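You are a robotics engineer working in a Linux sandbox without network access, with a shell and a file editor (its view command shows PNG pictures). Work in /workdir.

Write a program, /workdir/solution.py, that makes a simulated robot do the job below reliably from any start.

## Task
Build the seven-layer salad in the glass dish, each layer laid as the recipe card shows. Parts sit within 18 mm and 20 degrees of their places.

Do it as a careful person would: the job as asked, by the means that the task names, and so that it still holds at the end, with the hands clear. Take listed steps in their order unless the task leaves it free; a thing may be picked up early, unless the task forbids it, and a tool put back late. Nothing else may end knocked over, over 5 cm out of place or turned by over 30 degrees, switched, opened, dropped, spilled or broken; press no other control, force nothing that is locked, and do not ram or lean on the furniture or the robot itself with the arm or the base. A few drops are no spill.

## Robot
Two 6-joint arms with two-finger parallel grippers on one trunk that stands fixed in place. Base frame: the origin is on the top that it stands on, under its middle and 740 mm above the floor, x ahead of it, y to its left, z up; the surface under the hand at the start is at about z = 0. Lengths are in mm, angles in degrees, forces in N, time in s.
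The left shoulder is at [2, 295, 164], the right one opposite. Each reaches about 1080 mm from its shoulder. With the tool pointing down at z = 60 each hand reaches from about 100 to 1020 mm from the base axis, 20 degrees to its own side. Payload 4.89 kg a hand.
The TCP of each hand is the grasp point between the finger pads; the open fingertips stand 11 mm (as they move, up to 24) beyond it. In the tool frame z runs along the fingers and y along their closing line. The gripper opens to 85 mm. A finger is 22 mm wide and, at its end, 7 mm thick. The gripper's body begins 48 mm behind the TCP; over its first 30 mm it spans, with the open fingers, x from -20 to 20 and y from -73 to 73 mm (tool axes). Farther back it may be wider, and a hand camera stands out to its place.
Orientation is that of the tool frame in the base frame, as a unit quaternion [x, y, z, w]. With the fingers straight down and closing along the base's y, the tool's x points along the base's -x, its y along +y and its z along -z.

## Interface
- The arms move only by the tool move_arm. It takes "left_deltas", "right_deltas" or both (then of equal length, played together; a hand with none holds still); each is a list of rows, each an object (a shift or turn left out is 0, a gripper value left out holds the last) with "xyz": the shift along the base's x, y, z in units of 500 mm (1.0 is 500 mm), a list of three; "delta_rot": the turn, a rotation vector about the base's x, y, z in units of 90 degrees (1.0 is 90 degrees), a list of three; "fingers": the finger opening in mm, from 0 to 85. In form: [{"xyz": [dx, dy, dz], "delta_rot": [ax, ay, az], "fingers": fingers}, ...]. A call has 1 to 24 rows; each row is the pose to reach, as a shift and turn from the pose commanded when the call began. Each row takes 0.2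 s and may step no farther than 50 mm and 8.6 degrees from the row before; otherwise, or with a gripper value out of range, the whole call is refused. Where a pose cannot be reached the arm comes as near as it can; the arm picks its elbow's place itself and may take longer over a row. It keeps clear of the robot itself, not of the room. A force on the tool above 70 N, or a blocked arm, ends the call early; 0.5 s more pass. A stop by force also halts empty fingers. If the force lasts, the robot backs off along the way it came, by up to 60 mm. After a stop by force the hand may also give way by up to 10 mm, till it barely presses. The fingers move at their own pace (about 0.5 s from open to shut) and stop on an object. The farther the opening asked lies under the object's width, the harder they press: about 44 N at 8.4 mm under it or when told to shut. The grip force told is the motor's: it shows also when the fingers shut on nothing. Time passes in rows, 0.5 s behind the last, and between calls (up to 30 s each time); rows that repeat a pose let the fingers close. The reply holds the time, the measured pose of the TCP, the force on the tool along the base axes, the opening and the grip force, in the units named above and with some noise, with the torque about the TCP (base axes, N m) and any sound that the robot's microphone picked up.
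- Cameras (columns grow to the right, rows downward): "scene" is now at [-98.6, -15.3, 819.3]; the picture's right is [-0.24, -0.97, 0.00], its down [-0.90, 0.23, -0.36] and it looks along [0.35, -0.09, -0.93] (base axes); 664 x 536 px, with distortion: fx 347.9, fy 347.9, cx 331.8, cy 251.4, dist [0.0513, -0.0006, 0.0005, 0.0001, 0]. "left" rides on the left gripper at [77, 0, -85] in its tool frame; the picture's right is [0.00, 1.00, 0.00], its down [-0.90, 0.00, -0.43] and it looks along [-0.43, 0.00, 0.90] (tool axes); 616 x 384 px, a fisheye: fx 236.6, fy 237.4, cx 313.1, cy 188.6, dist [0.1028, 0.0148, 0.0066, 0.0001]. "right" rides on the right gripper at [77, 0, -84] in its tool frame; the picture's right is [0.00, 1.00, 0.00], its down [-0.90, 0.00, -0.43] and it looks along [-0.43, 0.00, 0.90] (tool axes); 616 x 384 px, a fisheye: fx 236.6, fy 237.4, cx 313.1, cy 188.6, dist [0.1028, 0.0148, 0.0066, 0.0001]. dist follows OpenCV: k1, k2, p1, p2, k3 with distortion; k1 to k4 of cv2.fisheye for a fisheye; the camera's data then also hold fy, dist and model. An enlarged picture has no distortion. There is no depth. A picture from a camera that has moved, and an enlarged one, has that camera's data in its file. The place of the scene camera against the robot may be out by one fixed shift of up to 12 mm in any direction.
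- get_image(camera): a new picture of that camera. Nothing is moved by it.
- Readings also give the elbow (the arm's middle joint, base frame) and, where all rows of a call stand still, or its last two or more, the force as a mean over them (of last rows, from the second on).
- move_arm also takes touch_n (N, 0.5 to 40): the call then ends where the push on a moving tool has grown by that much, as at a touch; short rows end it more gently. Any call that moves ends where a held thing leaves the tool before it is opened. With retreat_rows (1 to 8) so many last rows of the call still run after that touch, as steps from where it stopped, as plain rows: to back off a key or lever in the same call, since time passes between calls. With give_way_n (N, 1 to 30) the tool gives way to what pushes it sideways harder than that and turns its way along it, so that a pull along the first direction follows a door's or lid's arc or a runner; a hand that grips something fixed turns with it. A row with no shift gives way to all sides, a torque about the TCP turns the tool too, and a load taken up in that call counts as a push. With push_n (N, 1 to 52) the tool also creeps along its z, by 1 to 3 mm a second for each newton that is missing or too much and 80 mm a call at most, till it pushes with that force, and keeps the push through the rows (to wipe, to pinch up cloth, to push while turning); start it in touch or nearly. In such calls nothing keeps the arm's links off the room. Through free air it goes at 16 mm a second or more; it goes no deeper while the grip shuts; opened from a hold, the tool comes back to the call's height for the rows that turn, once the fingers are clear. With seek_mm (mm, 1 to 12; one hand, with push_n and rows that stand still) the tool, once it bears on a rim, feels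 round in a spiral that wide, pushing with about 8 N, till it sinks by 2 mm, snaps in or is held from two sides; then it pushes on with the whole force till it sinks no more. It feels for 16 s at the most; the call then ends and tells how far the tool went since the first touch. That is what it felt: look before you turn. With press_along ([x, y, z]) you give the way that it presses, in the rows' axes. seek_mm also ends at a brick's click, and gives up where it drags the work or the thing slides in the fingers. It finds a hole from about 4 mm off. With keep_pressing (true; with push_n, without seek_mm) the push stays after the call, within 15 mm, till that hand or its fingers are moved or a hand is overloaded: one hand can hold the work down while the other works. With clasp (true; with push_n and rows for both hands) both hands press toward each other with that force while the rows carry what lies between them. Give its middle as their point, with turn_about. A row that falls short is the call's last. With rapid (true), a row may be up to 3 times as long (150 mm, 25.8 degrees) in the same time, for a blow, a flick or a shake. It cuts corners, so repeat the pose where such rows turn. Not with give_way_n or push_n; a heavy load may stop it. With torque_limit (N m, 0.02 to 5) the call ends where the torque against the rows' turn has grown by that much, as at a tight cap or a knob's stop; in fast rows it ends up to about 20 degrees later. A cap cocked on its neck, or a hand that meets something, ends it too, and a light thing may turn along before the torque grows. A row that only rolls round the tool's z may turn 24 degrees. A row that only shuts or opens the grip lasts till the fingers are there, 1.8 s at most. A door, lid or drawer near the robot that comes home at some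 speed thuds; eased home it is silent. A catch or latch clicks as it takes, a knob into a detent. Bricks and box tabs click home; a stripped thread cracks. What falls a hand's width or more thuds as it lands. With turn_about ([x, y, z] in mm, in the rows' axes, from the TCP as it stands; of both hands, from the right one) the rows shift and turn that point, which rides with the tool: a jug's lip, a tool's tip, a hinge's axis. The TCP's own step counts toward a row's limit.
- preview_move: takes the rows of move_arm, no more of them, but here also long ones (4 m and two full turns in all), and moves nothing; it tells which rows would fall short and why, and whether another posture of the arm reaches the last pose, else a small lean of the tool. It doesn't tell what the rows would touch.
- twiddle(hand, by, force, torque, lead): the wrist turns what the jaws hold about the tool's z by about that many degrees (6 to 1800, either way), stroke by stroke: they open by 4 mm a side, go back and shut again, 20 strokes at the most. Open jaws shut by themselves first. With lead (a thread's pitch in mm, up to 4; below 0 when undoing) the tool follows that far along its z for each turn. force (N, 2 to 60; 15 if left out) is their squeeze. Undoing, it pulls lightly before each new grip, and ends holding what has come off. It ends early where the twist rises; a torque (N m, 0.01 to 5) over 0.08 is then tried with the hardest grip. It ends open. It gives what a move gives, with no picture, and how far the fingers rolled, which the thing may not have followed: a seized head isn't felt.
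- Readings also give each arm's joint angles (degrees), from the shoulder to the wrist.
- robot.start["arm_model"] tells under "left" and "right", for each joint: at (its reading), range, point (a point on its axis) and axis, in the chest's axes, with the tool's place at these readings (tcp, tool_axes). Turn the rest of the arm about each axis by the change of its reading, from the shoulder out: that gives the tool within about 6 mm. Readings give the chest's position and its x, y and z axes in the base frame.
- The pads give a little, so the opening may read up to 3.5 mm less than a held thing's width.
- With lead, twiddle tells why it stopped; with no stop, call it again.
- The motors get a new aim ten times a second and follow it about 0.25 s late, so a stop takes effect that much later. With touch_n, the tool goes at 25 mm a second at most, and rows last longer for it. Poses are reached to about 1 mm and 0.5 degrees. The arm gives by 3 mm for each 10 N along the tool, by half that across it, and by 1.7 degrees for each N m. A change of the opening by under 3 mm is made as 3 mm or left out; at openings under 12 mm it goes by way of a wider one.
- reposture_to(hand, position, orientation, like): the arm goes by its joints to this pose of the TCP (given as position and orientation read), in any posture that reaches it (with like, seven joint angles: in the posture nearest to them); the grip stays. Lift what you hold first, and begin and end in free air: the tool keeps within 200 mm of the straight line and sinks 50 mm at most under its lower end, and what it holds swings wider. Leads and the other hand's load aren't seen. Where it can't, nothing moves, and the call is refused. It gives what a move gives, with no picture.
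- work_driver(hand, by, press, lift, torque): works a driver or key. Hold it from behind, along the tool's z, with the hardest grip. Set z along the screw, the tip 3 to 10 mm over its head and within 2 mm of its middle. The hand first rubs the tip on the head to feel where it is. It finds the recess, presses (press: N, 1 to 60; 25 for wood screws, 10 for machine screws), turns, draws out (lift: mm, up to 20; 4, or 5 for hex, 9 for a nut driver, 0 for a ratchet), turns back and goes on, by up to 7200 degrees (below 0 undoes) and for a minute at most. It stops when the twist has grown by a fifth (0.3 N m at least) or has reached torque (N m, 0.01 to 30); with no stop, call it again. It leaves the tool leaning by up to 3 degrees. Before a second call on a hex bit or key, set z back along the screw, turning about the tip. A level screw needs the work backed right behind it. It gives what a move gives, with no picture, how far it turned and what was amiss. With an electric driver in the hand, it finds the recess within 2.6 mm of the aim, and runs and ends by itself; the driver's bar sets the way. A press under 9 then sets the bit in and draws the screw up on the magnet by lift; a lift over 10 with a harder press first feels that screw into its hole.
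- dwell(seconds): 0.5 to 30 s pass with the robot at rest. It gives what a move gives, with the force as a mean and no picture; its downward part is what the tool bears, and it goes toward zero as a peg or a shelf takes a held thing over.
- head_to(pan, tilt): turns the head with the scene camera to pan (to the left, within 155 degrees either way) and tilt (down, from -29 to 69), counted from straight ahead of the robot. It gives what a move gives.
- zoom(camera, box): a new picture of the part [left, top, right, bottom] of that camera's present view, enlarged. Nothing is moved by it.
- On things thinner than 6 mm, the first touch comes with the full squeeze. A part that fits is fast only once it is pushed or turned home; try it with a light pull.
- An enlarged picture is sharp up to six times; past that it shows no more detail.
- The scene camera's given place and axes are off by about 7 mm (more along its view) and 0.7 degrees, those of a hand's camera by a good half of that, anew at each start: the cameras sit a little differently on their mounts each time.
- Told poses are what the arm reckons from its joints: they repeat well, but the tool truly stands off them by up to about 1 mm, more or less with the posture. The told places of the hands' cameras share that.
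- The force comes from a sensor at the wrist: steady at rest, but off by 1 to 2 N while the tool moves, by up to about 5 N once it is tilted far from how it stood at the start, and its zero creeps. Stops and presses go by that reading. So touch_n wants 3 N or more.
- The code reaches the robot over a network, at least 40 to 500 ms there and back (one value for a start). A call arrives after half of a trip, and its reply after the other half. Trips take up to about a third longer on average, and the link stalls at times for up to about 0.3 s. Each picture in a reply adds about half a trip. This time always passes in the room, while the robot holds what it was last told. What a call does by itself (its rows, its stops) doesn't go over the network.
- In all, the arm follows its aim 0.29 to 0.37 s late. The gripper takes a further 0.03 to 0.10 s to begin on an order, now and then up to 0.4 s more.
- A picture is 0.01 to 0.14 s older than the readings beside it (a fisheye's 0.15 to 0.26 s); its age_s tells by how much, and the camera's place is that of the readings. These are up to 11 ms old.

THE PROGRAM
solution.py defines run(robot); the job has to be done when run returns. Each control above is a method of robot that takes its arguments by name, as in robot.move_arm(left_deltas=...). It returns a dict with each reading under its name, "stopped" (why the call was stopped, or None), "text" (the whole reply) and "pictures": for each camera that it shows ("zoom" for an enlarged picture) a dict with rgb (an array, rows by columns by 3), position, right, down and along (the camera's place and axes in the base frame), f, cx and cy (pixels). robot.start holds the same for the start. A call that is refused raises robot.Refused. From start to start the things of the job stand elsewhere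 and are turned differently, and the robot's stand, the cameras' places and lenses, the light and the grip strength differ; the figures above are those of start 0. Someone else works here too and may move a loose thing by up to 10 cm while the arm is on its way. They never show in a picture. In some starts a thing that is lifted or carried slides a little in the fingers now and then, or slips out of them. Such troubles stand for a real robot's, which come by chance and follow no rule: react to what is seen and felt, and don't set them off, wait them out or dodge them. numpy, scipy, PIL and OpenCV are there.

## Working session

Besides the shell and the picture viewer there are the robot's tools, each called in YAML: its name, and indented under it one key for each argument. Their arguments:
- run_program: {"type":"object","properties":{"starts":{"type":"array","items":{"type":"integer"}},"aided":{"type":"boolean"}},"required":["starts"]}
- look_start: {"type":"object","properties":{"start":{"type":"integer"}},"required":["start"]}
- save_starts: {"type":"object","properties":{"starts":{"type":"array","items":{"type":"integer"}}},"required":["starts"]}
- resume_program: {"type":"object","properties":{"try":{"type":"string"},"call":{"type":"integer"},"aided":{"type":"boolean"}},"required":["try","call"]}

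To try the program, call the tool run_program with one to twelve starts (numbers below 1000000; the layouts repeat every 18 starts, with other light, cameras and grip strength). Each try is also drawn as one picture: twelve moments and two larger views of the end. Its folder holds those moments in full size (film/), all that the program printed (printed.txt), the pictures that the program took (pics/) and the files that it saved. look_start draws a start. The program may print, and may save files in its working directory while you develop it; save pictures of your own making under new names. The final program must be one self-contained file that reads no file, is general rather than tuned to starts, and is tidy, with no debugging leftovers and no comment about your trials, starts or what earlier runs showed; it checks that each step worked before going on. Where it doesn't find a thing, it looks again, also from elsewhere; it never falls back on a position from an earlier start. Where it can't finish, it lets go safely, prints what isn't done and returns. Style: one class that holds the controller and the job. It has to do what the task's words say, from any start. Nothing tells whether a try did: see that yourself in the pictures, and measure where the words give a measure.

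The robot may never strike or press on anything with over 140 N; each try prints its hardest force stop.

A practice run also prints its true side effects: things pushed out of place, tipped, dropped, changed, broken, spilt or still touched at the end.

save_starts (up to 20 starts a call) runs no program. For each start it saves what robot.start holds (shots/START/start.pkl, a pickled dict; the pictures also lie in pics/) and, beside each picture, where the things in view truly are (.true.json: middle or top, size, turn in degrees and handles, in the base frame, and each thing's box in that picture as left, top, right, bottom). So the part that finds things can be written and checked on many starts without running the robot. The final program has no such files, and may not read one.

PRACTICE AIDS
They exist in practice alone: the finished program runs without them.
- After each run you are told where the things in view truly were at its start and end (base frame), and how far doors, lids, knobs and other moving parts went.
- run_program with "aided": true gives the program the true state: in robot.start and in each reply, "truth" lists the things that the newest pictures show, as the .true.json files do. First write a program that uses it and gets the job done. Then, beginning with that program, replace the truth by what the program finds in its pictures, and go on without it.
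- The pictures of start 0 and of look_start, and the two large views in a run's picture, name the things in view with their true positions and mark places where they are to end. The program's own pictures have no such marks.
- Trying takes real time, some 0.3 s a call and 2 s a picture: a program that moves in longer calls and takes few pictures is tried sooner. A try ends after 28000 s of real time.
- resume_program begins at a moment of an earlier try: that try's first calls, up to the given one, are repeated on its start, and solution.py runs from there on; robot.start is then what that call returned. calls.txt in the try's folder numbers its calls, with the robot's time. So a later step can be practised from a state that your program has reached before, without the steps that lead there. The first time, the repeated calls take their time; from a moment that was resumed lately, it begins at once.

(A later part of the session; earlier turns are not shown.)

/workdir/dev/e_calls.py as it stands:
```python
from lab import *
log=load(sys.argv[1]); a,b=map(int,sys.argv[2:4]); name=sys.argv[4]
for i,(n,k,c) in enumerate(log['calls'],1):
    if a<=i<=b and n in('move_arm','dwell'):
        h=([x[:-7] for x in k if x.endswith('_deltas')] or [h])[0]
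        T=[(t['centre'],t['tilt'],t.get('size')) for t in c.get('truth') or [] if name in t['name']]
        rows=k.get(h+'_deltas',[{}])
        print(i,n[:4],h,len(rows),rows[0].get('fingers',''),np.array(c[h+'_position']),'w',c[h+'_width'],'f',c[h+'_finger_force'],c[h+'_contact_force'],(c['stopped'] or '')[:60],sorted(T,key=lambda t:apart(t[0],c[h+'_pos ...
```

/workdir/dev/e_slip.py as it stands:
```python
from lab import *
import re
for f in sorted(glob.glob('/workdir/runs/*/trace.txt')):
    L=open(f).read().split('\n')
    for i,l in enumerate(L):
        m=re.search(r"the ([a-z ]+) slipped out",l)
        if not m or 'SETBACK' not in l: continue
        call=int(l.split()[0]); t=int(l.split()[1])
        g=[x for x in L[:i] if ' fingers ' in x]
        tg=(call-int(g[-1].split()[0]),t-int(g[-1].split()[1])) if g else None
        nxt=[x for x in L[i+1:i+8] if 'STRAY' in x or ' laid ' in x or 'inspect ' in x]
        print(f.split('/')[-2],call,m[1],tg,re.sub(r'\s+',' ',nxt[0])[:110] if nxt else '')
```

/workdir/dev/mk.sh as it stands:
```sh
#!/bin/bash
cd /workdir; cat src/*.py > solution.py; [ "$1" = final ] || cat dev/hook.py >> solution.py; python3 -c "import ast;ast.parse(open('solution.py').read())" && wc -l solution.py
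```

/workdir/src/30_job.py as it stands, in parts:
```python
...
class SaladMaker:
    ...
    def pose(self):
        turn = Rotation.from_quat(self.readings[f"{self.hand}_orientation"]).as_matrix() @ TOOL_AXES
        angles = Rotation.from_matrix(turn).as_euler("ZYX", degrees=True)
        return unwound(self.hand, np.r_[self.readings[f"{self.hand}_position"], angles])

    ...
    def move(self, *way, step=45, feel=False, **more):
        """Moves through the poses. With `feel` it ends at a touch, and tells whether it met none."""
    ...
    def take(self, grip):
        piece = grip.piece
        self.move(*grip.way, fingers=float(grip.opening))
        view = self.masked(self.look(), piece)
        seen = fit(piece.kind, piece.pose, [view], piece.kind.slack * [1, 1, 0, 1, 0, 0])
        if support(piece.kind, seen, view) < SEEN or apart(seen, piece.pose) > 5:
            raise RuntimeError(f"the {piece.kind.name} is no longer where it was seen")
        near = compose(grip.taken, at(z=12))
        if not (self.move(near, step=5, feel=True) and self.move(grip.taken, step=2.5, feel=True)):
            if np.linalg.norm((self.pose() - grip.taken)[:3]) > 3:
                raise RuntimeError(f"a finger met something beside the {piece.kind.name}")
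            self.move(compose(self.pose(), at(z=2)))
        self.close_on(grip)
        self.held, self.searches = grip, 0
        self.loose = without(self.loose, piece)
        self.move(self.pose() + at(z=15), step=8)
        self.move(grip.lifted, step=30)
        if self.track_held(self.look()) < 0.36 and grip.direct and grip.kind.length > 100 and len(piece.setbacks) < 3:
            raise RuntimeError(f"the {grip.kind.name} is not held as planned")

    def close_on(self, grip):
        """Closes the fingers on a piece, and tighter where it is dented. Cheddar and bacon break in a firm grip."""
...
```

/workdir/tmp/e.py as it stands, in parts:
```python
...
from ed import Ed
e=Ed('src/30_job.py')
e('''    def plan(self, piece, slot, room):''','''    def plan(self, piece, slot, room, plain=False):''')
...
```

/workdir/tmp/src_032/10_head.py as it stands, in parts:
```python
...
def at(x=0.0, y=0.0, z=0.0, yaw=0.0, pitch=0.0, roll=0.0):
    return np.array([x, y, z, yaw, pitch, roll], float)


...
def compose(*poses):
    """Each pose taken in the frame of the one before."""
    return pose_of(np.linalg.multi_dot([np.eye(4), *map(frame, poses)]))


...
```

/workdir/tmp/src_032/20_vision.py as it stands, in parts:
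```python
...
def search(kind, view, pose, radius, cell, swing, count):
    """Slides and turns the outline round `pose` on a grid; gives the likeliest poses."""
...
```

```bash
cd /workdir/dev; python3 fin.py '033*' | cut -c1-250; for r in 1086 1095 1093 1098 1091; do echo "## $r"; grep -B9 -A4 "SETBACK.*\(missed\|fell short\|left the tool\)" ../runs/033_start$r/trace.txt | cut -c1-230; done
```

```text
033_start1084 485
033_start1086 494
033_start1088 529
033_start1089 481
033_start1090 455
033_start1091 494
033_start1092 487
033_start1093 567 pea 2:[2, 0, 180]
033_start1094 511
033_start1095 523
033_start1096 466 pea 1:[1, 0, 180]
033_start1098 468
## 1086
 233   274   plan4 [284.  288.1  39.4  79.9   0.    0. ] hold [  0.    0.  -21.4   0.    0.    0. ] open 40 0.1s
 235   278     MOVED celery stick [283.0, 287.0, 18.0] -100.0 0 -> [232.0, 204.0, 18.0] -99.0 0 tcp [284.3 288.1  83.6] -> [283.7 288.7  51.3]
 238   281   fingers 40.5-> 40.0 0.0 [-0.2, -0.1, -0.6] z 39.7
 239   282   fingers 14.0-> 14.0 0.0 [0.0, -0.1, -0.6] z 39.6
 242   286   fingers 40.5-> 40.0 0.1 [-0.1, -0.4, -0.5] z 39.6
 243   287   fingers 12.5-> 11.9 0.0 [0.1, -0.3, -0.8] z 39.5
 246   290   fingers 40.5-> 40.0 0.1 [-0.3, -0.3, -0.4] z 39.5
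 247   292   fingers 11.0-> 11.2 0.0 [-0.5, -0.4, -0.5] z 39.4
 252   298   fingers 40.5-> 40.0 0.1 [-0.2, -0.3, -0.6] z 39.4
 252   298   SETBACK RuntimeError('the fingers missed the celery')
 257   310 == celery left [284.  288.1  18.   79.9   0.   -0. ]
 263   315   inspect True  at [231.5 202.4  18.   82.    0.   -0. ] ERR [-0.5 -1.6  0. ] yaw 1.0 tilt 0/0
 264   315   plan4 [231.5 202.4  39.4 -98.    0.    0. ] hold [  0.    0.  -21.4 180.    0.    0. ] open 41 0.1s
 269   322   fingers 40.5-> 40.7 0.1 [-0.1, -0.6, 0.8] z 39.5
## 1095
 219   305   plan4 [219.  234.4  39.4  90.1   0.    0. ] hold [   0.    -0.   -21.4 -180.     0.     0. ] open 41 0.1s
 221   311     MOVED celery stick [219.0, 233.0, 18.0] -89.0 0 -> [228.0, 150.0, 18.0] -88.0 0 tcp [219.3 234.2  84.3] -> [218.4 234.4  50.9]
 224   314   fingers 40.5-> 40.8 0.0 [1.0, -0.1, 0.9] z 39.6
 225   316   fingers 14.0-> 14.0 0.1 [0.3, 0.0, 0.6] z 39.6
 228   320   fingers 40.5-> 40.8 0.1 [0.5, 0.0, 0.5] z 39.6
 229   321   fingers 12.5-> 12.8 0.0 [0.3, -0.1, 0.7] z 39.6
 232   325   fingers 40.5-> 40.8 0.1 [0.4, 0.0, 0.3] z 39.6
 233   326   fingers 11.0-> 10.8 0.1 [0.3, 0.3, 0.4] z 39.6
 238   333   fingers 40.5-> 40.8 0.1 [0.5, 0.1, 0.5] z 39.6
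 238   333   SETBACK RuntimeError('the fingers missed the celery')
 239   335 == celery right [226.8 345.3  15.    0.1  -3.8   0. ]
 245   341   inspect True  at [230.3 347.9   6.    0.7   0.   -0. ] ERR [ 0.3 -0.1 -0. ] yaw -0.3 tilt 0/0
 245   341   plan4 none 0.4s
 251   353     move: stopped in row 11 (right hand): the force on the tool changed by as much as was asked; the commanded pose now lies on the row's line, as far along as the tool got [] {'left_contact_force': [-0.2, 0.1, 0.0], 'r
## 1093
 454   562     preview: right hand would fall short: row 9 (row 9: the arm would meet the robot's body; short by 18.0 mm and 0.0 degrees; another posture of the arm reaches t
 455   562     preview: right hand would fall short: row 9 (row 9: the arm would meet the robot's body; short by 18.0 mm and 0.0 degrees; another posture of the arm reaches t
 456   562     preview: right hand would fall short: row 8 (row 8: the arm would meet the robot's body; short by 18.0 mm and 0.0 degrees; another posture of the arm reaches t
 457   562     preview: right hand would fall short: row 3, 4, 5, 6 (row 3: the arm would meet the other arm; short by 23.0 mm and 40.0 degrees; another posture of the arm re
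 458   562     preview: right hand would fall short: row 9 (row 9: the arm would meet the robot's body; short by 18.0 mm and 0.0 degrees; another posture of the arm reaches t
 459   562     preview: right hand would fall short: row 9 (row 9: the arm would meet the robot's body; short by 18.0 mm and 0.0 degrees; another posture of the arm reaches t
 460   562     preview: right hand would fall short: row 8 (row 8: the arm would meet the robot's body; short by 18.0 mm and 0.0 degrees; another posture of the arm reaches t
 461   562   plan4 [167.  301.9  37.   26.3   3.4  -3.1] hold [  4.6  -0.  -23.4  -0.  -12.    0. ] open 40 0.8s
 465   574     move: None ["right hand out of reach, approached as far as the arm can: row 3 (row 3: the arm would meet the robot's body; short by 5.0 mm and 0.0 degree"] {'left_contact_force': [0.3, 0.9, -0.2], 'right_contact_for
 465   574   SETBACK RuntimeError('the right arm fell short')
 466   577 == bacon right [170.4 302.2  13.4  27.   -8.6  -3.1]
 472   580   inspect True  at [170.8 302.2  13.7  27.1  -7.3 -11.8] ERR [ 0.8 -1.8  0.7] yaw 0.1 tilt 14/9
 473   580     preview: right hand would fall short: row 1, 2, 3 (row 1: the arm would meet the other arm; short by 65.0 mm and 13.0 degrees; another posture of the arm reach
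 474   580     preview: right hand would fall short: row 5, 6 (row 5: the arm would meet the other arm; short by 12.0 mm and 0.0 degrees; another posture of the arm reaches t
--
 481   580   plan4 [167.1 305.8  37.   21.9  17.2 -12.3] hold [  8.9   0.  -22.1  -0.  -25.    0. ] open 40 0.2s
 485   589     move: None ["right hand out of reach, approached as far as the arm can: row 4 (row 4: the arm would meet the robot's body; short by 4.0 mm and 0.0 degree"] {'left_contact_force': [0.2, 0.9, 0.1], 'right_contact_forc
 486   590   fingers 21.9-> 21.2 0.0 [0.2, 1.1, 0.0] z 42.8
 487   592   fingers 17.1-> 17.3 0.1 [0.3, 1.1, 0.1] z 42.8
 490   595   fingers 20.4-> 20.3 0.0 [0.0, 1.0, 0.0] z 42.8
 491   596   fingers 15.6-> 15.1 0.1 [0.2, 1.1, 0.0] z 42.8
 494   600   fingers 18.9-> 18.4 0.1 [0.3, 1.2, 0.0] z 42.8
 495   601   fingers 14.1-> 14.4 0.0 [0.3, 1.1, 0.1] z 42.8
 500   607   fingers 40.5-> 40.3 0.1 [0.1, 1.1, 0.2] z 42.8
 500   607   SETBACK RuntimeError('the fingers missed the bacon')
 501   610 == bacon right [170.8 302.2  13.7  27.1  -7.3 -11.8]
 507   614   inspect True  at [171.5 298.8  13.4  26.6  -8.4  -3.6] ERR [ 0.5 -2.2  0.4] yaw 0.6 tilt 9/9
 508   614     preview: right hand would fall short: row 2 (row 2: the arm would meet the robot's body; short by 18.0 mm and 0.0 degrees; another posture of the arm reaches t
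 509   614     preview: right hand would fall short: row 6 (row 6: the arm would meet the robot's body; short by 18.0 mm and 0.0 degrees; another posture of the arm reaches t
## 1098
 325   403   dish True sup 0.90 at [295.6 -99.5  40.  -20.1   0.    0. ] ERR [ 0.6 -0.5  0. ] yaw -0.1 tilt 0/0
 325   403   laid [-41.8   1.2  90.8]  ERR [-0.2  0.   0.5] yaw 0.7 tilt 0/0
 325   403   laid [42.1  0.8 90.3]  ERR [ 0.4 -0.2  0.5] yaw 0.2 tilt 0/0
 325   403 == pea pod left [ 251.5 -462.2   14.5    9.5    0.3    0. ]
 331   410   inspect True  at [ 244.1 -458.7   17.5    9.7    0.    -0. ] ERR [ 0.1 -0.7 -0.5] yaw -0.3 tilt 0/0
 332   410   plan4 [ 244.1 -458.7   38.5    9.7    0.     0. ] hold [  0.   0. -21.   0.   0.   0.] open 35 0.0s
 332   412     MOVED pea pod [244.0, -458.0, 18.0] -80.0 0 -> [257.0, -384.0, 18.0] -79.0 0 tcp [ 260.3 -406.   135.4] -> [ 243.8 -458.3   82.9]
 334   412   SETBACK RuntimeError('the pea pod is no longer where it was seen')
 335   414     move: None ['left hand out of reach, approached as far as the arm can: row 4 (row 4: joint 3 at its end (1 is at the shoulder); short by 11.0 mm and 0.0 '] {'left_contact_force': [-0.2, -0.4, -0.1], 'right_contact_f
 335   414   SETBACK RuntimeError('the left arm fell short')
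 339   426 == pea pod right [ 244.1 -458.7   17.5    9.7    0.    -0. ]
 345   431   inspect True  at [ 257.8 -384.7   17.5   10.4    0.    -0. ] ERR [ 0.8 -0.7 -0.5] yaw -0.6 tilt 0/0
 346   431   plan4 [ 258.2 -384.6   40.5   10.4   12.    -0. ] hold [  4.4  -0.  -22.5   0.  -12.    0. ] open 35 0.1s
 351   439   fingers 35.4-> 35.7 0.1 [-0.1, -1.7, 1.1] z 40.9
## 1091
 359   436 == cheddar right [ 397.  -385.1   16.   -93.2    0.    -0. ]
 365   440   inspect True  at [ 395.1 -386.1   16.   -93.1    0.    -0. ] ERR [-0.9  0.9  0. ] yaw -0.1 tilt 0/0
 366   440   plan4 [ 395.1 -386.1   34.    86.9    0.     0. ] hold [ -0.   0. -18. 180.   0.   0.] open 76 0.1s
 371   448   fingers 76.0-> 76.4 0.0 [-1.1, 1.3, -0.4] z 34.4
 372   449   fingers 50.3-> 51.3 2.0 [-1.2, 1.0, 1.5] z 35.0
 375   452   held [ -0.   0. -18. 180.   0.   0.] sup 0.30 w 51.3 f 1.1  ERR [-0.2  0.9  0.6] yaw -0.4 tilt 0/1 m 0.71
 379   455   held [ -0.   0. -18. 180.   0.   0.] sup 0.47 w 51.3 f 2.3  ERR [-0.4  0.2  0.6] yaw 0.2 tilt 0/0 m 0.72
 379   455   dish True sup 0.88 at [251.2 -81.2  40.  -26.2   0.    0. ] ERR [ 0.2 -0.2  0. ] yaw -0.2 tilt 0/0
 381   457     move: stopped in row 4 (right hand): the held thing left the tool; the commanded pose is now the measured one [] {'left_contact_force': [0.6, -0.2, 0.8], 'right_contact_force': [-1.8, 0.6, -1.5]}
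 381   457   SETBACK RuntimeError('stopped in row 4 (right hand): the held thing left the tool; the commanded pose is now the measured one')
 382   457   PUT DOWN [ 390. -310.   37.  -90.    0.    0.]
 388   472   fingers 61.0-> 61.2 0.1 [-1.1, 0.9, -0.2] z 37.9
 394   487 == cheddar left [ 390.4 -310.2   16.    90.1    0.     0. ]
 400   492   inspect True  at [ 391.2 -310.    16.    90.7    0.    -0. ] ERR [-0.8  0.   0. ] yaw 0.7 tilt 0/0
```

```bash
cd /workdir/dev; awk '$1>=440' ../runs/033_start1093/trace.txt | grep -v preview | cut -c1-250; python3 e_calls.py 033_start1093 462 487 bacon | cut -c1-220
```

```text
 461   562   plan4 [167.  301.9  37.   26.3   3.4  -3.1] hold [  4.6  -0.  -23.4  -0.  -12.    0. ] open 40 0.8s
 465   574     move: None ["right hand out of reach, approached as far as the arm can: row 3 (row 3: the arm would meet the robot's body; short by 5.0 mm and 0.0 degree"] {'left_contact_force': [0.3, 0.9, -0.2], 'right_contact_force': [0.3, 0.2, -0.2
 465   574   SETBACK RuntimeError('the right arm fell short')
 466   577 == bacon right [170.4 302.2  13.4  27.   -8.6  -3.1]
 472   580   inspect True  at [170.8 302.2  13.7  27.1  -7.3 -11.8] ERR [ 0.8 -1.8  0.7] yaw 0.1 tilt 14/9
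 481   580   plan4 [167.1 305.8  37.   21.9  17.2 -12.3] hold [  8.9   0.  -22.1  -0.  -25.    0. ] open 40 0.2s
 485   589     move: None ["right hand out of reach, approached as far as the arm can: row 4 (row 4: the arm would meet the robot's body; short by 4.0 mm and 0.0 degree"] {'left_contact_force': [0.2, 0.9, 0.1], 'right_contact_force': [0.2, 1.1, 0.1]}
 486   590   fingers 21.9-> 21.2 0.0 [0.2, 1.1, 0.0] z 42.8
 487   592   fingers 17.1-> 17.3 0.1 [0.3, 1.1, 0.1] z 42.8
 490   595   fingers 20.4-> 20.3 0.0 [0.0, 1.0, 0.0] z 42.8
 491   596   fingers 15.6-> 15.1 0.1 [0.2, 1.1, 0.0] z 42.8
 494   600   fingers 18.9-> 18.4 0.1 [0.3, 1.2, 0.0] z 42.8
 495   601   fingers 14.1-> 14.4 0.0 [0.3, 1.1, 0.1] z 42.8
 500   607   fingers 40.5-> 40.3 0.1 [0.1, 1.1, 0.2] z 42.8
 500   607   SETBACK RuntimeError('the fingers missed the bacon')
 501   610 == bacon right [170.8 302.2  13.7  27.1  -7.3 -11.8]
 507   614   inspect True  at [171.5 298.8  13.4  26.6  -8.4  -3.6] ERR [ 0.5 -2.2  0.4] yaw 0.6 tilt 9/9
 540   614   plan4 [168.1 298.8  37.1  25.9   3.6  -3.5] hold [  4.6   0.  -23.4   0.  -12.    0. ] open 40 0.8s
 545   628   fingers 21.9-> 22.3 0.0 [-0.2, 0.2, -0.4] z 37.3
 546   629   fingers 17.1-> 20.0 9.3 [0.1, 0.1, 0.5] z 37.5
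 549   632   held [  4.6   0.  -23.4   0.  -12.    0. ] sup 0.68 w 20.0 f 9.5  ERR [ 0.3 -1.1  0.1] yaw -0.5 tilt 9/8 m 0.78
 553   636   held [  4.6   0.  -23.4   0.  -12.    0. ] sup 0.54 w 20.0 f 9.1  ERR [ 0.  -1.4  0.1] yaw -0.2 tilt 0/1 m 0.69
 553   636   dish True sup 0.95 at [345.4 -67.7  40.  -88.    0.    0. ] ERR [-0.6 -1.7  0. ] yaw 0.0 tilt 0/0
 557   641   held [  4.6   0.  -23.4   0.  -12.    0. ] sup 0.66 w 20.0 f 9.5  ERR [-0.5 -0.7  0.1] yaw -0.0 tilt 0/1 m 0.85
 559   645   fingers 25.5-> 25.2 0.1 [0.5, -0.1, -0.2] z 106.6
 564   650   dish True sup 0.94 at [345.4 -67.7  40.  -88.    0.    0. ] ERR [-0.6 -1.7  0. ] yaw 0.0 tilt 0/0
 564   650   laid [   0.   -18.  -179.5]  ERR [-0.5 -1.4  0. ] yaw 0.5 tilt 0/0
 564   650   laid [   0.5   18.  -179.8]  ERR [-0.6 -1.5  0. ] yaw 0.2 tilt 0/0
462 move right 3 40.5 [168.5 305.4  82.6] w 40.3 f 0.0 [0.4, 0.1, 0.1]  [([170.0, 304.0, 13.0], 9, [124.0, 21.0, 8.0])]
464 move right 8  [167.2 303.   48.6] w 40.3 f 0.2 [0.2, 0.2, -0.1]  [([170.0, 304.0, 13.0], 9, [124.0, 21.0, 8.0])]
465 move right 6  [167.3 302.8  46.9] w 40.3 f 0.1 [0.3, 0.2, -0.2]  [([170.0, 304.0, 13.0], 9, [124.0, 21.0, 8.0])]
466 move right 7  [167.2 303.9 149.6] w 40.3 f 0.0 [0.4, 0.0, -0.2]  [([170.0, 304.0, 13.0], 9, [124.0, 21.0, 8.0])]
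468 move right 3  [215.7 268.5 135.2] w 40.3 f 0.0 [-0.8, 0.2, 0.5]  [([170.0, 304.0, 13.0], 9, [124.0, 21.0, 8.0])]
471 move right 4  [191.3 370.5 134.8] w 40.3 f 0.0 [-0.1, -0.5, -0.3]  [([170.0, 304.0, 13.0], 9, [124.0, 21.0, 8.0])]
482 move right 4 40.5 [176.4 319.2  78.7] w 40.3 f 0.1 [0.4, 1.3, -0.2]  [([170.0, 304.0, 13.0], 9, [124.0, 21.0, 8.0])]
484 move right 8  [168.9 309.7  48.6] w 40.3 f 0.0 [0.9, 0.6, 0.0]  [([170.0, 304.0, 13.0], 9, [124.0, 21.0, 8.0])]
485 move right 6  [167.9 307.7  42.8] w 40.3 f 0.1 [0.2, 1.1, 0.1]  [([170.0, 304.0, 13.0], 9, [124.0, 21.0, 8.0])]
486 move right 2 21.881777161775307 [167.9 307.6  42.8] w 21.2 f 0.0 [0.2, 1.1, 0.0]  [([170.0, 304.0, 13.0], 9, [124.0, 21.0, 8.0])]
487 move right 2 17.081777161775307 [168.  307.6  42.8] w 17.3 f 0.1 [0.3, 1.1, 0.1]  [([171.0, 302.0, 13.0], 9, [124.0, 21.0, 8.0])]
```

```bash
cd /workdir; python3 - <<'EOF'
p='src/30_job.py'; s=open(p).read()
old=s[s.index('        near = compose(grip.taken, at(z=12))'):s.index('        self.close_on(grip)\n        self.held, self.searches')]
new='''        free = self.move(compose(grip.taken, at(z=12)), step=5, feel=True) and self.move(grip.taken, step=2.5, feel=True)
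        if np.linalg.norm((self.pose() - grip.taken)[:3]) > 3:
            raise RuntimeError(f"the fingers do not get down beside the {piece.kind.name}")
        if not free:
            self.move(compose(self.pose(), at(z=2)))
'''
new='''        near = compose(grip.taken, at(z=12))
        touched = not (self.move(near, step=5, feel=True) and self.move(grip.taken, step=2.5, feel=True))
        if np.linalg.norm((self.pose() - grip.taken)[:3]) > 3:
            raise RuntimeError(f"the fingers do not get down beside the {piece.kind.name}")
        if touched:
            self.move(compose(self.pose(), at(z=2)))
'''
s=s.replace(old,new); open(p,'w').write(s)
EOF
cd dev; python3 e_slip.py | cut -c1-200
cat > e_arr.py <<'EOF'
from lab import *
import re
# how far from the planned grip pose the hand ended (z), from the traces
E=[]
for f in sorted(glob.glob('/workdir/runs/03[23]*/trace.txt')+glob.glob('/workdir/runs/028*/trace.txt')):
    z=None
    for l in open(f):
        m=re.search(r'plan[\d.]+ \[([^\]]*)\]',l)
        if m: z=float(m[1].split()[2])
        m=re.search(r'fingers .* z ([\d.]+)',l)
        if m and z is not None: E.append(float(m[1])-z); z=None
print(len(E),np.round(np.percentile(E,[0,1,10,50,90,99,100]),1), np.sort(E)[-8:])
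EOF
python3 e_arr.py
```

```text
011_start1015 248 celery (6, 6)  258 381 inspect True at [327.4 207.1 18. -78.4 -0. -0. ] ERR [-0.6 0.1 0. ] yaw -0.4 tilt 0/0
011_start1015 299 celery (1, 2)  306 451 inspect True at [270.6 334.1 18. 74.4 -0. -0. ] ERR [0.6 2.1 0. ] yaw 0.4 tilt 0/0
013_start1013 295 celery (3, 3)  301 369 inspect True at [349.1 123.4 18. 90.3 0. -0. ] ERR [0.1 0.4 0. ] yaw -0.7 tilt 0/0
013_start1013 439 pea pod (2, 3)  450 532 inspect True at [ 260.3 -486.7 17.5 79.6 0. -0. ] ERR [-0.7 0.3 -0.5] yaw -0.4 tilt 0/0
013_start1014 237 celery (2, 3)  248 289 inspect True at [282.3 287.6 18. 80.8 0. -0. ] ERR [-0.7 0.6 0. ] yaw 0.8 tilt 0/0
015_start1020 316 pea pod (7, 7)  322 440 inspect True at [ 248.2 -399.1 17.5 1.9 0. -0. ] ERR [ 2.2 -0.1 -0.5] yaw -0.1 tilt 0/0
015_start1021 38 lettuce (2, 2)  61 89 inspect True at [416.9 305.9 24.4 8.8 1.3 0.2] ERR [ 0.9 -2.1 2.4] yaw -0.2 tilt 1/0
015_start1021 444 pea pod (2, 2)  451 477 inspect True at [ 281.8 -522.6 5.5 5.2 0. -0. ] ERR [ 0.8 1.4 -0.5] yaw 0.2 tilt 0/180
015_start1021 484 pea pod (2, 2)  491 507 inspect True at [ 283.2 -521.3 5.5 5.8 0. -0. ] ERR [ 1.2 0.7 -0.5] yaw 0.8 tilt 0/180
015_start1021 539 pea pod (2, 2)  546 542 inspect True at [ 284.9 -521.3 5.5 5.1 0. -0. ] ERR [ 2.9 0.7 -0.5] yaw 0.1 tilt 0/180
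015_start1021 579 pea pod (2, 2)  590 573 inspect True at [ 281.8 -520.5 5.5 3.4 0. -0. ] ERR [-1.2 0.5 -0.5] yaw 0.4 tilt 0/180
015_start1021 617 pea pod (2, 2)  628 633 inspect True at [ 282.1 -521.3 5.5 2.6 0. -0. ] ERR [-0.9 -0.3 -0.5] yaw -0.4 tilt 0/180
015_start1021 673 pea pod (2, 2) 
020_start1034 214 celery (28, 40)  217 342 STRAY at [266.4 56.5 35.9 21.6 14.6 -33. ] ERR [ 2.4 -0.5 23.9] yaw 1.6 tilt 36/0
020_start1035 213 celery (7, 8)  235 302 inspect True at [277.8 367.3 18. -91. 0. -0. ] ERR [-0.2 -0.7 0. ] yaw 0.0 tilt 0/0
020_start1037 194 onion (7, 6)  197 274 laid [ -34.7 0.3 -180. ] ERR [ 0.4 0.1 -0.5] yaw 0.0 tilt 0/0
020_start1037 524 cheddar (7, 7)  534 644 inspect True at [ 337.6 -316.8 22.3 108.6 0.1 13.7] ERR [ 0.6 -0.8 -0.7] yaw -0.4 tilt 14/14
020_start1037 542 cheddar (2, 3)  553 674 inspect True at [ 340. -315.7 21.7 108.2 0. 12.5] ERR [ 0. 0.3 -0.3] yaw -0.8 tilt 12/13
020_start1037 561 cheddar (2, 2)  572 706 inspect True at [ 342.4 -315.5 21.2 108.3 -0.2 11.3] ERR [ 0.4 -0.5 -0.8] yaw 0.3 tilt 11/12
020_start1040 384 cheddar (7, 9)  396 592 inspect True at [ 298.5 -232.2 16. 76.9 0. -0. ] ERR [-0.5 -1.2 0. ] yaw -0.1 tilt 0/0
020_start1043 43 lettuce (7, 8)  68 92 inspect True at [365.7 76.2 10. 93.3 0. -0. ] ERR [ 0.7 -0.8 -0. ] yaw -0.7 tilt 0/0
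024_start1046 380 cheddar (10, 10)  393 506 inspect True at [311.7 -62.3 4. 2.8 0. -0. ] ERR [ 0.7 -0.3 0. ] yaw -0.2 tilt 0/0
024_start1047 369 cheddar (7, 7)  372 455 STRAY at [258.8 -39.1 63. 85.3 0. 0. ] ERR [-36.2 95.9 12. ] yaw 5.3 tilt 0/35
024_start1048 193 celery (7, 10)  196 306 STRAY at [211.7 -69.5 84.8 3.1 -6.3 0. ] ERR [ 0.7 -0.5 12.8] yaw 0.1 tilt 6/163
024_start1049 69 cauliflower (2, 2)  79 103 inspect True at [428.2 71.9 18. 49.6 0. -0. ] ERR [-0.8 -1.1 0. ] yaw -0.4 tilt 0/0
024_start1050 368 cheddar (3, 5)  378 636 inspect True at [ 372.6 -409.2 16. 78.6 0. -0. ] ERR [0.6 0.8 0. ] yaw 0.6 tilt 0/0
024_start1050 387 cheddar (3, 5)  397 673 inspect True at [ 371.5 -408.7 16. 79. 0. -0. ] ERR [-0.5 1.3 0. ] yaw 0.0 tilt 0/0
024_start1053 43 lettuce (7, 6)  68 90 inspect True at [288.6 211.8 22. 1.1 0. -0. ] ERR [ 0.6 -0.2 0. ] yaw -0.9 tilt 0/0
024_start1053 229 onion (10, 8)  232 266 laid [-35.8 0.5 -0. ] ERR [-0.7 -0.2 -0.5] yaw 0.0 tilt 0/0
025_start1048 39 celery (13, 28)  50 434 inspect True at [200. 221. 18. -79.1 0. -0. ] ERR [0. 1. 0.] yaw -0.1 tilt 0/0
028_start1055 253 celery (3, 4)  263 349 inspect True at [233.6 223.6 18. -61.7 0. -0. ] ERR [0.6 0.6 0. ] yaw 0.3 tilt 0/0
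028_start1055 306 pea pod (3, 4)  316 423 inspect True at [ 245.3 -323.3 17.5 -7.5 0. -0. ] ERR [ 0.3 -0.3 -0.5] yaw 0.5 tilt 0/0
028_start1062 137 onion (10, 7)  140 177 laid [ -35.5 2.4 -179.8] ERR [ 0.3 0.6 -0.5] yaw 0.0 tilt 0/0
028_start1062 367 cheddar (10, 8)  370 448 laid [-0.3 -1. 1.1] ERR [-0.8 0.9 0. ] yaw -0.9 tilt 0/0
028_start1063 43 lettuce (7, 7)  65 102 inspect True at [388.9 480.4 22. 87.4 0. -0. ] ERR [0.9 0.4 0. ] yaw -0.6 tilt 0/0
028_start1067 367 cheddar (7, 8)  370 493 STRAY at [330.3 -91.7 85.8 2.6 3.1 0.8] ERR [0.3 0.3 1.8] yaw -0.4 tilt 3/0
029_start1048 64 celery (7, 9)  77 480 inspect True at [179.9 83.3 18. -41.2 0. -0. ] ERR [ 0.9 -2.7 0. ] yaw -0.2 tilt 0/175
032_start1080 138 onion (11, 10)  141 198 laid [-35.2 -0.2 179.7] ERR [ 0.9 -0.1 -0.5] yaw -0.0 tilt 0/0
032_start1084 395 cheddar (3, 4)  403 577 inspect False at [ 351.8 -377.5 16. 61.8 0. 0. ] ERR [ 772.8 -118.5 -266. ] yaw -83.2 tilt 0/0
033_start1088 45 lettuce (8, 8)  70 99 inspect True at [353.6 205.1 22. 50.8 0. -0. ] ERR [-0.4 0.1 0. ] yaw -0.2 tilt 0/0
033_start1088 397 pea pod (3, 4)  404 507 inspect True at [ 236.5 -367.5 17.5 -160.2 0. -0. ] ERR [-0.5 1.5 -0.5] yaw -0.2 tilt 0/0
033_start1092 381 cheddar (8, 8)  394 515 inspect True at [ 374.5 -232. 16. -16.4 0. -0. ] ERR [0.5 0. 0. ] yaw -0.4 tilt 0/0
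033_start1096 173 onion (12, 12)  177 209 laid [-35.7 -0. 90.2] ERR [ 0.8 0.2 -0.5] yaw -0.0 tilt 0/0
483 [-1.1 -0.7 -0.4  0.2  0.8  1.4  5.8] [1.3 1.3 1.4 1.4 1.5 1.5 2.6 5.8]
```

```bash
cd /workdir; dev/mk.sh final; awk 'length>120' solution.py; cp -r src tmp/src_034; cp solution.py tmp/solution_034.py
```

```text
1367 solution.py
```

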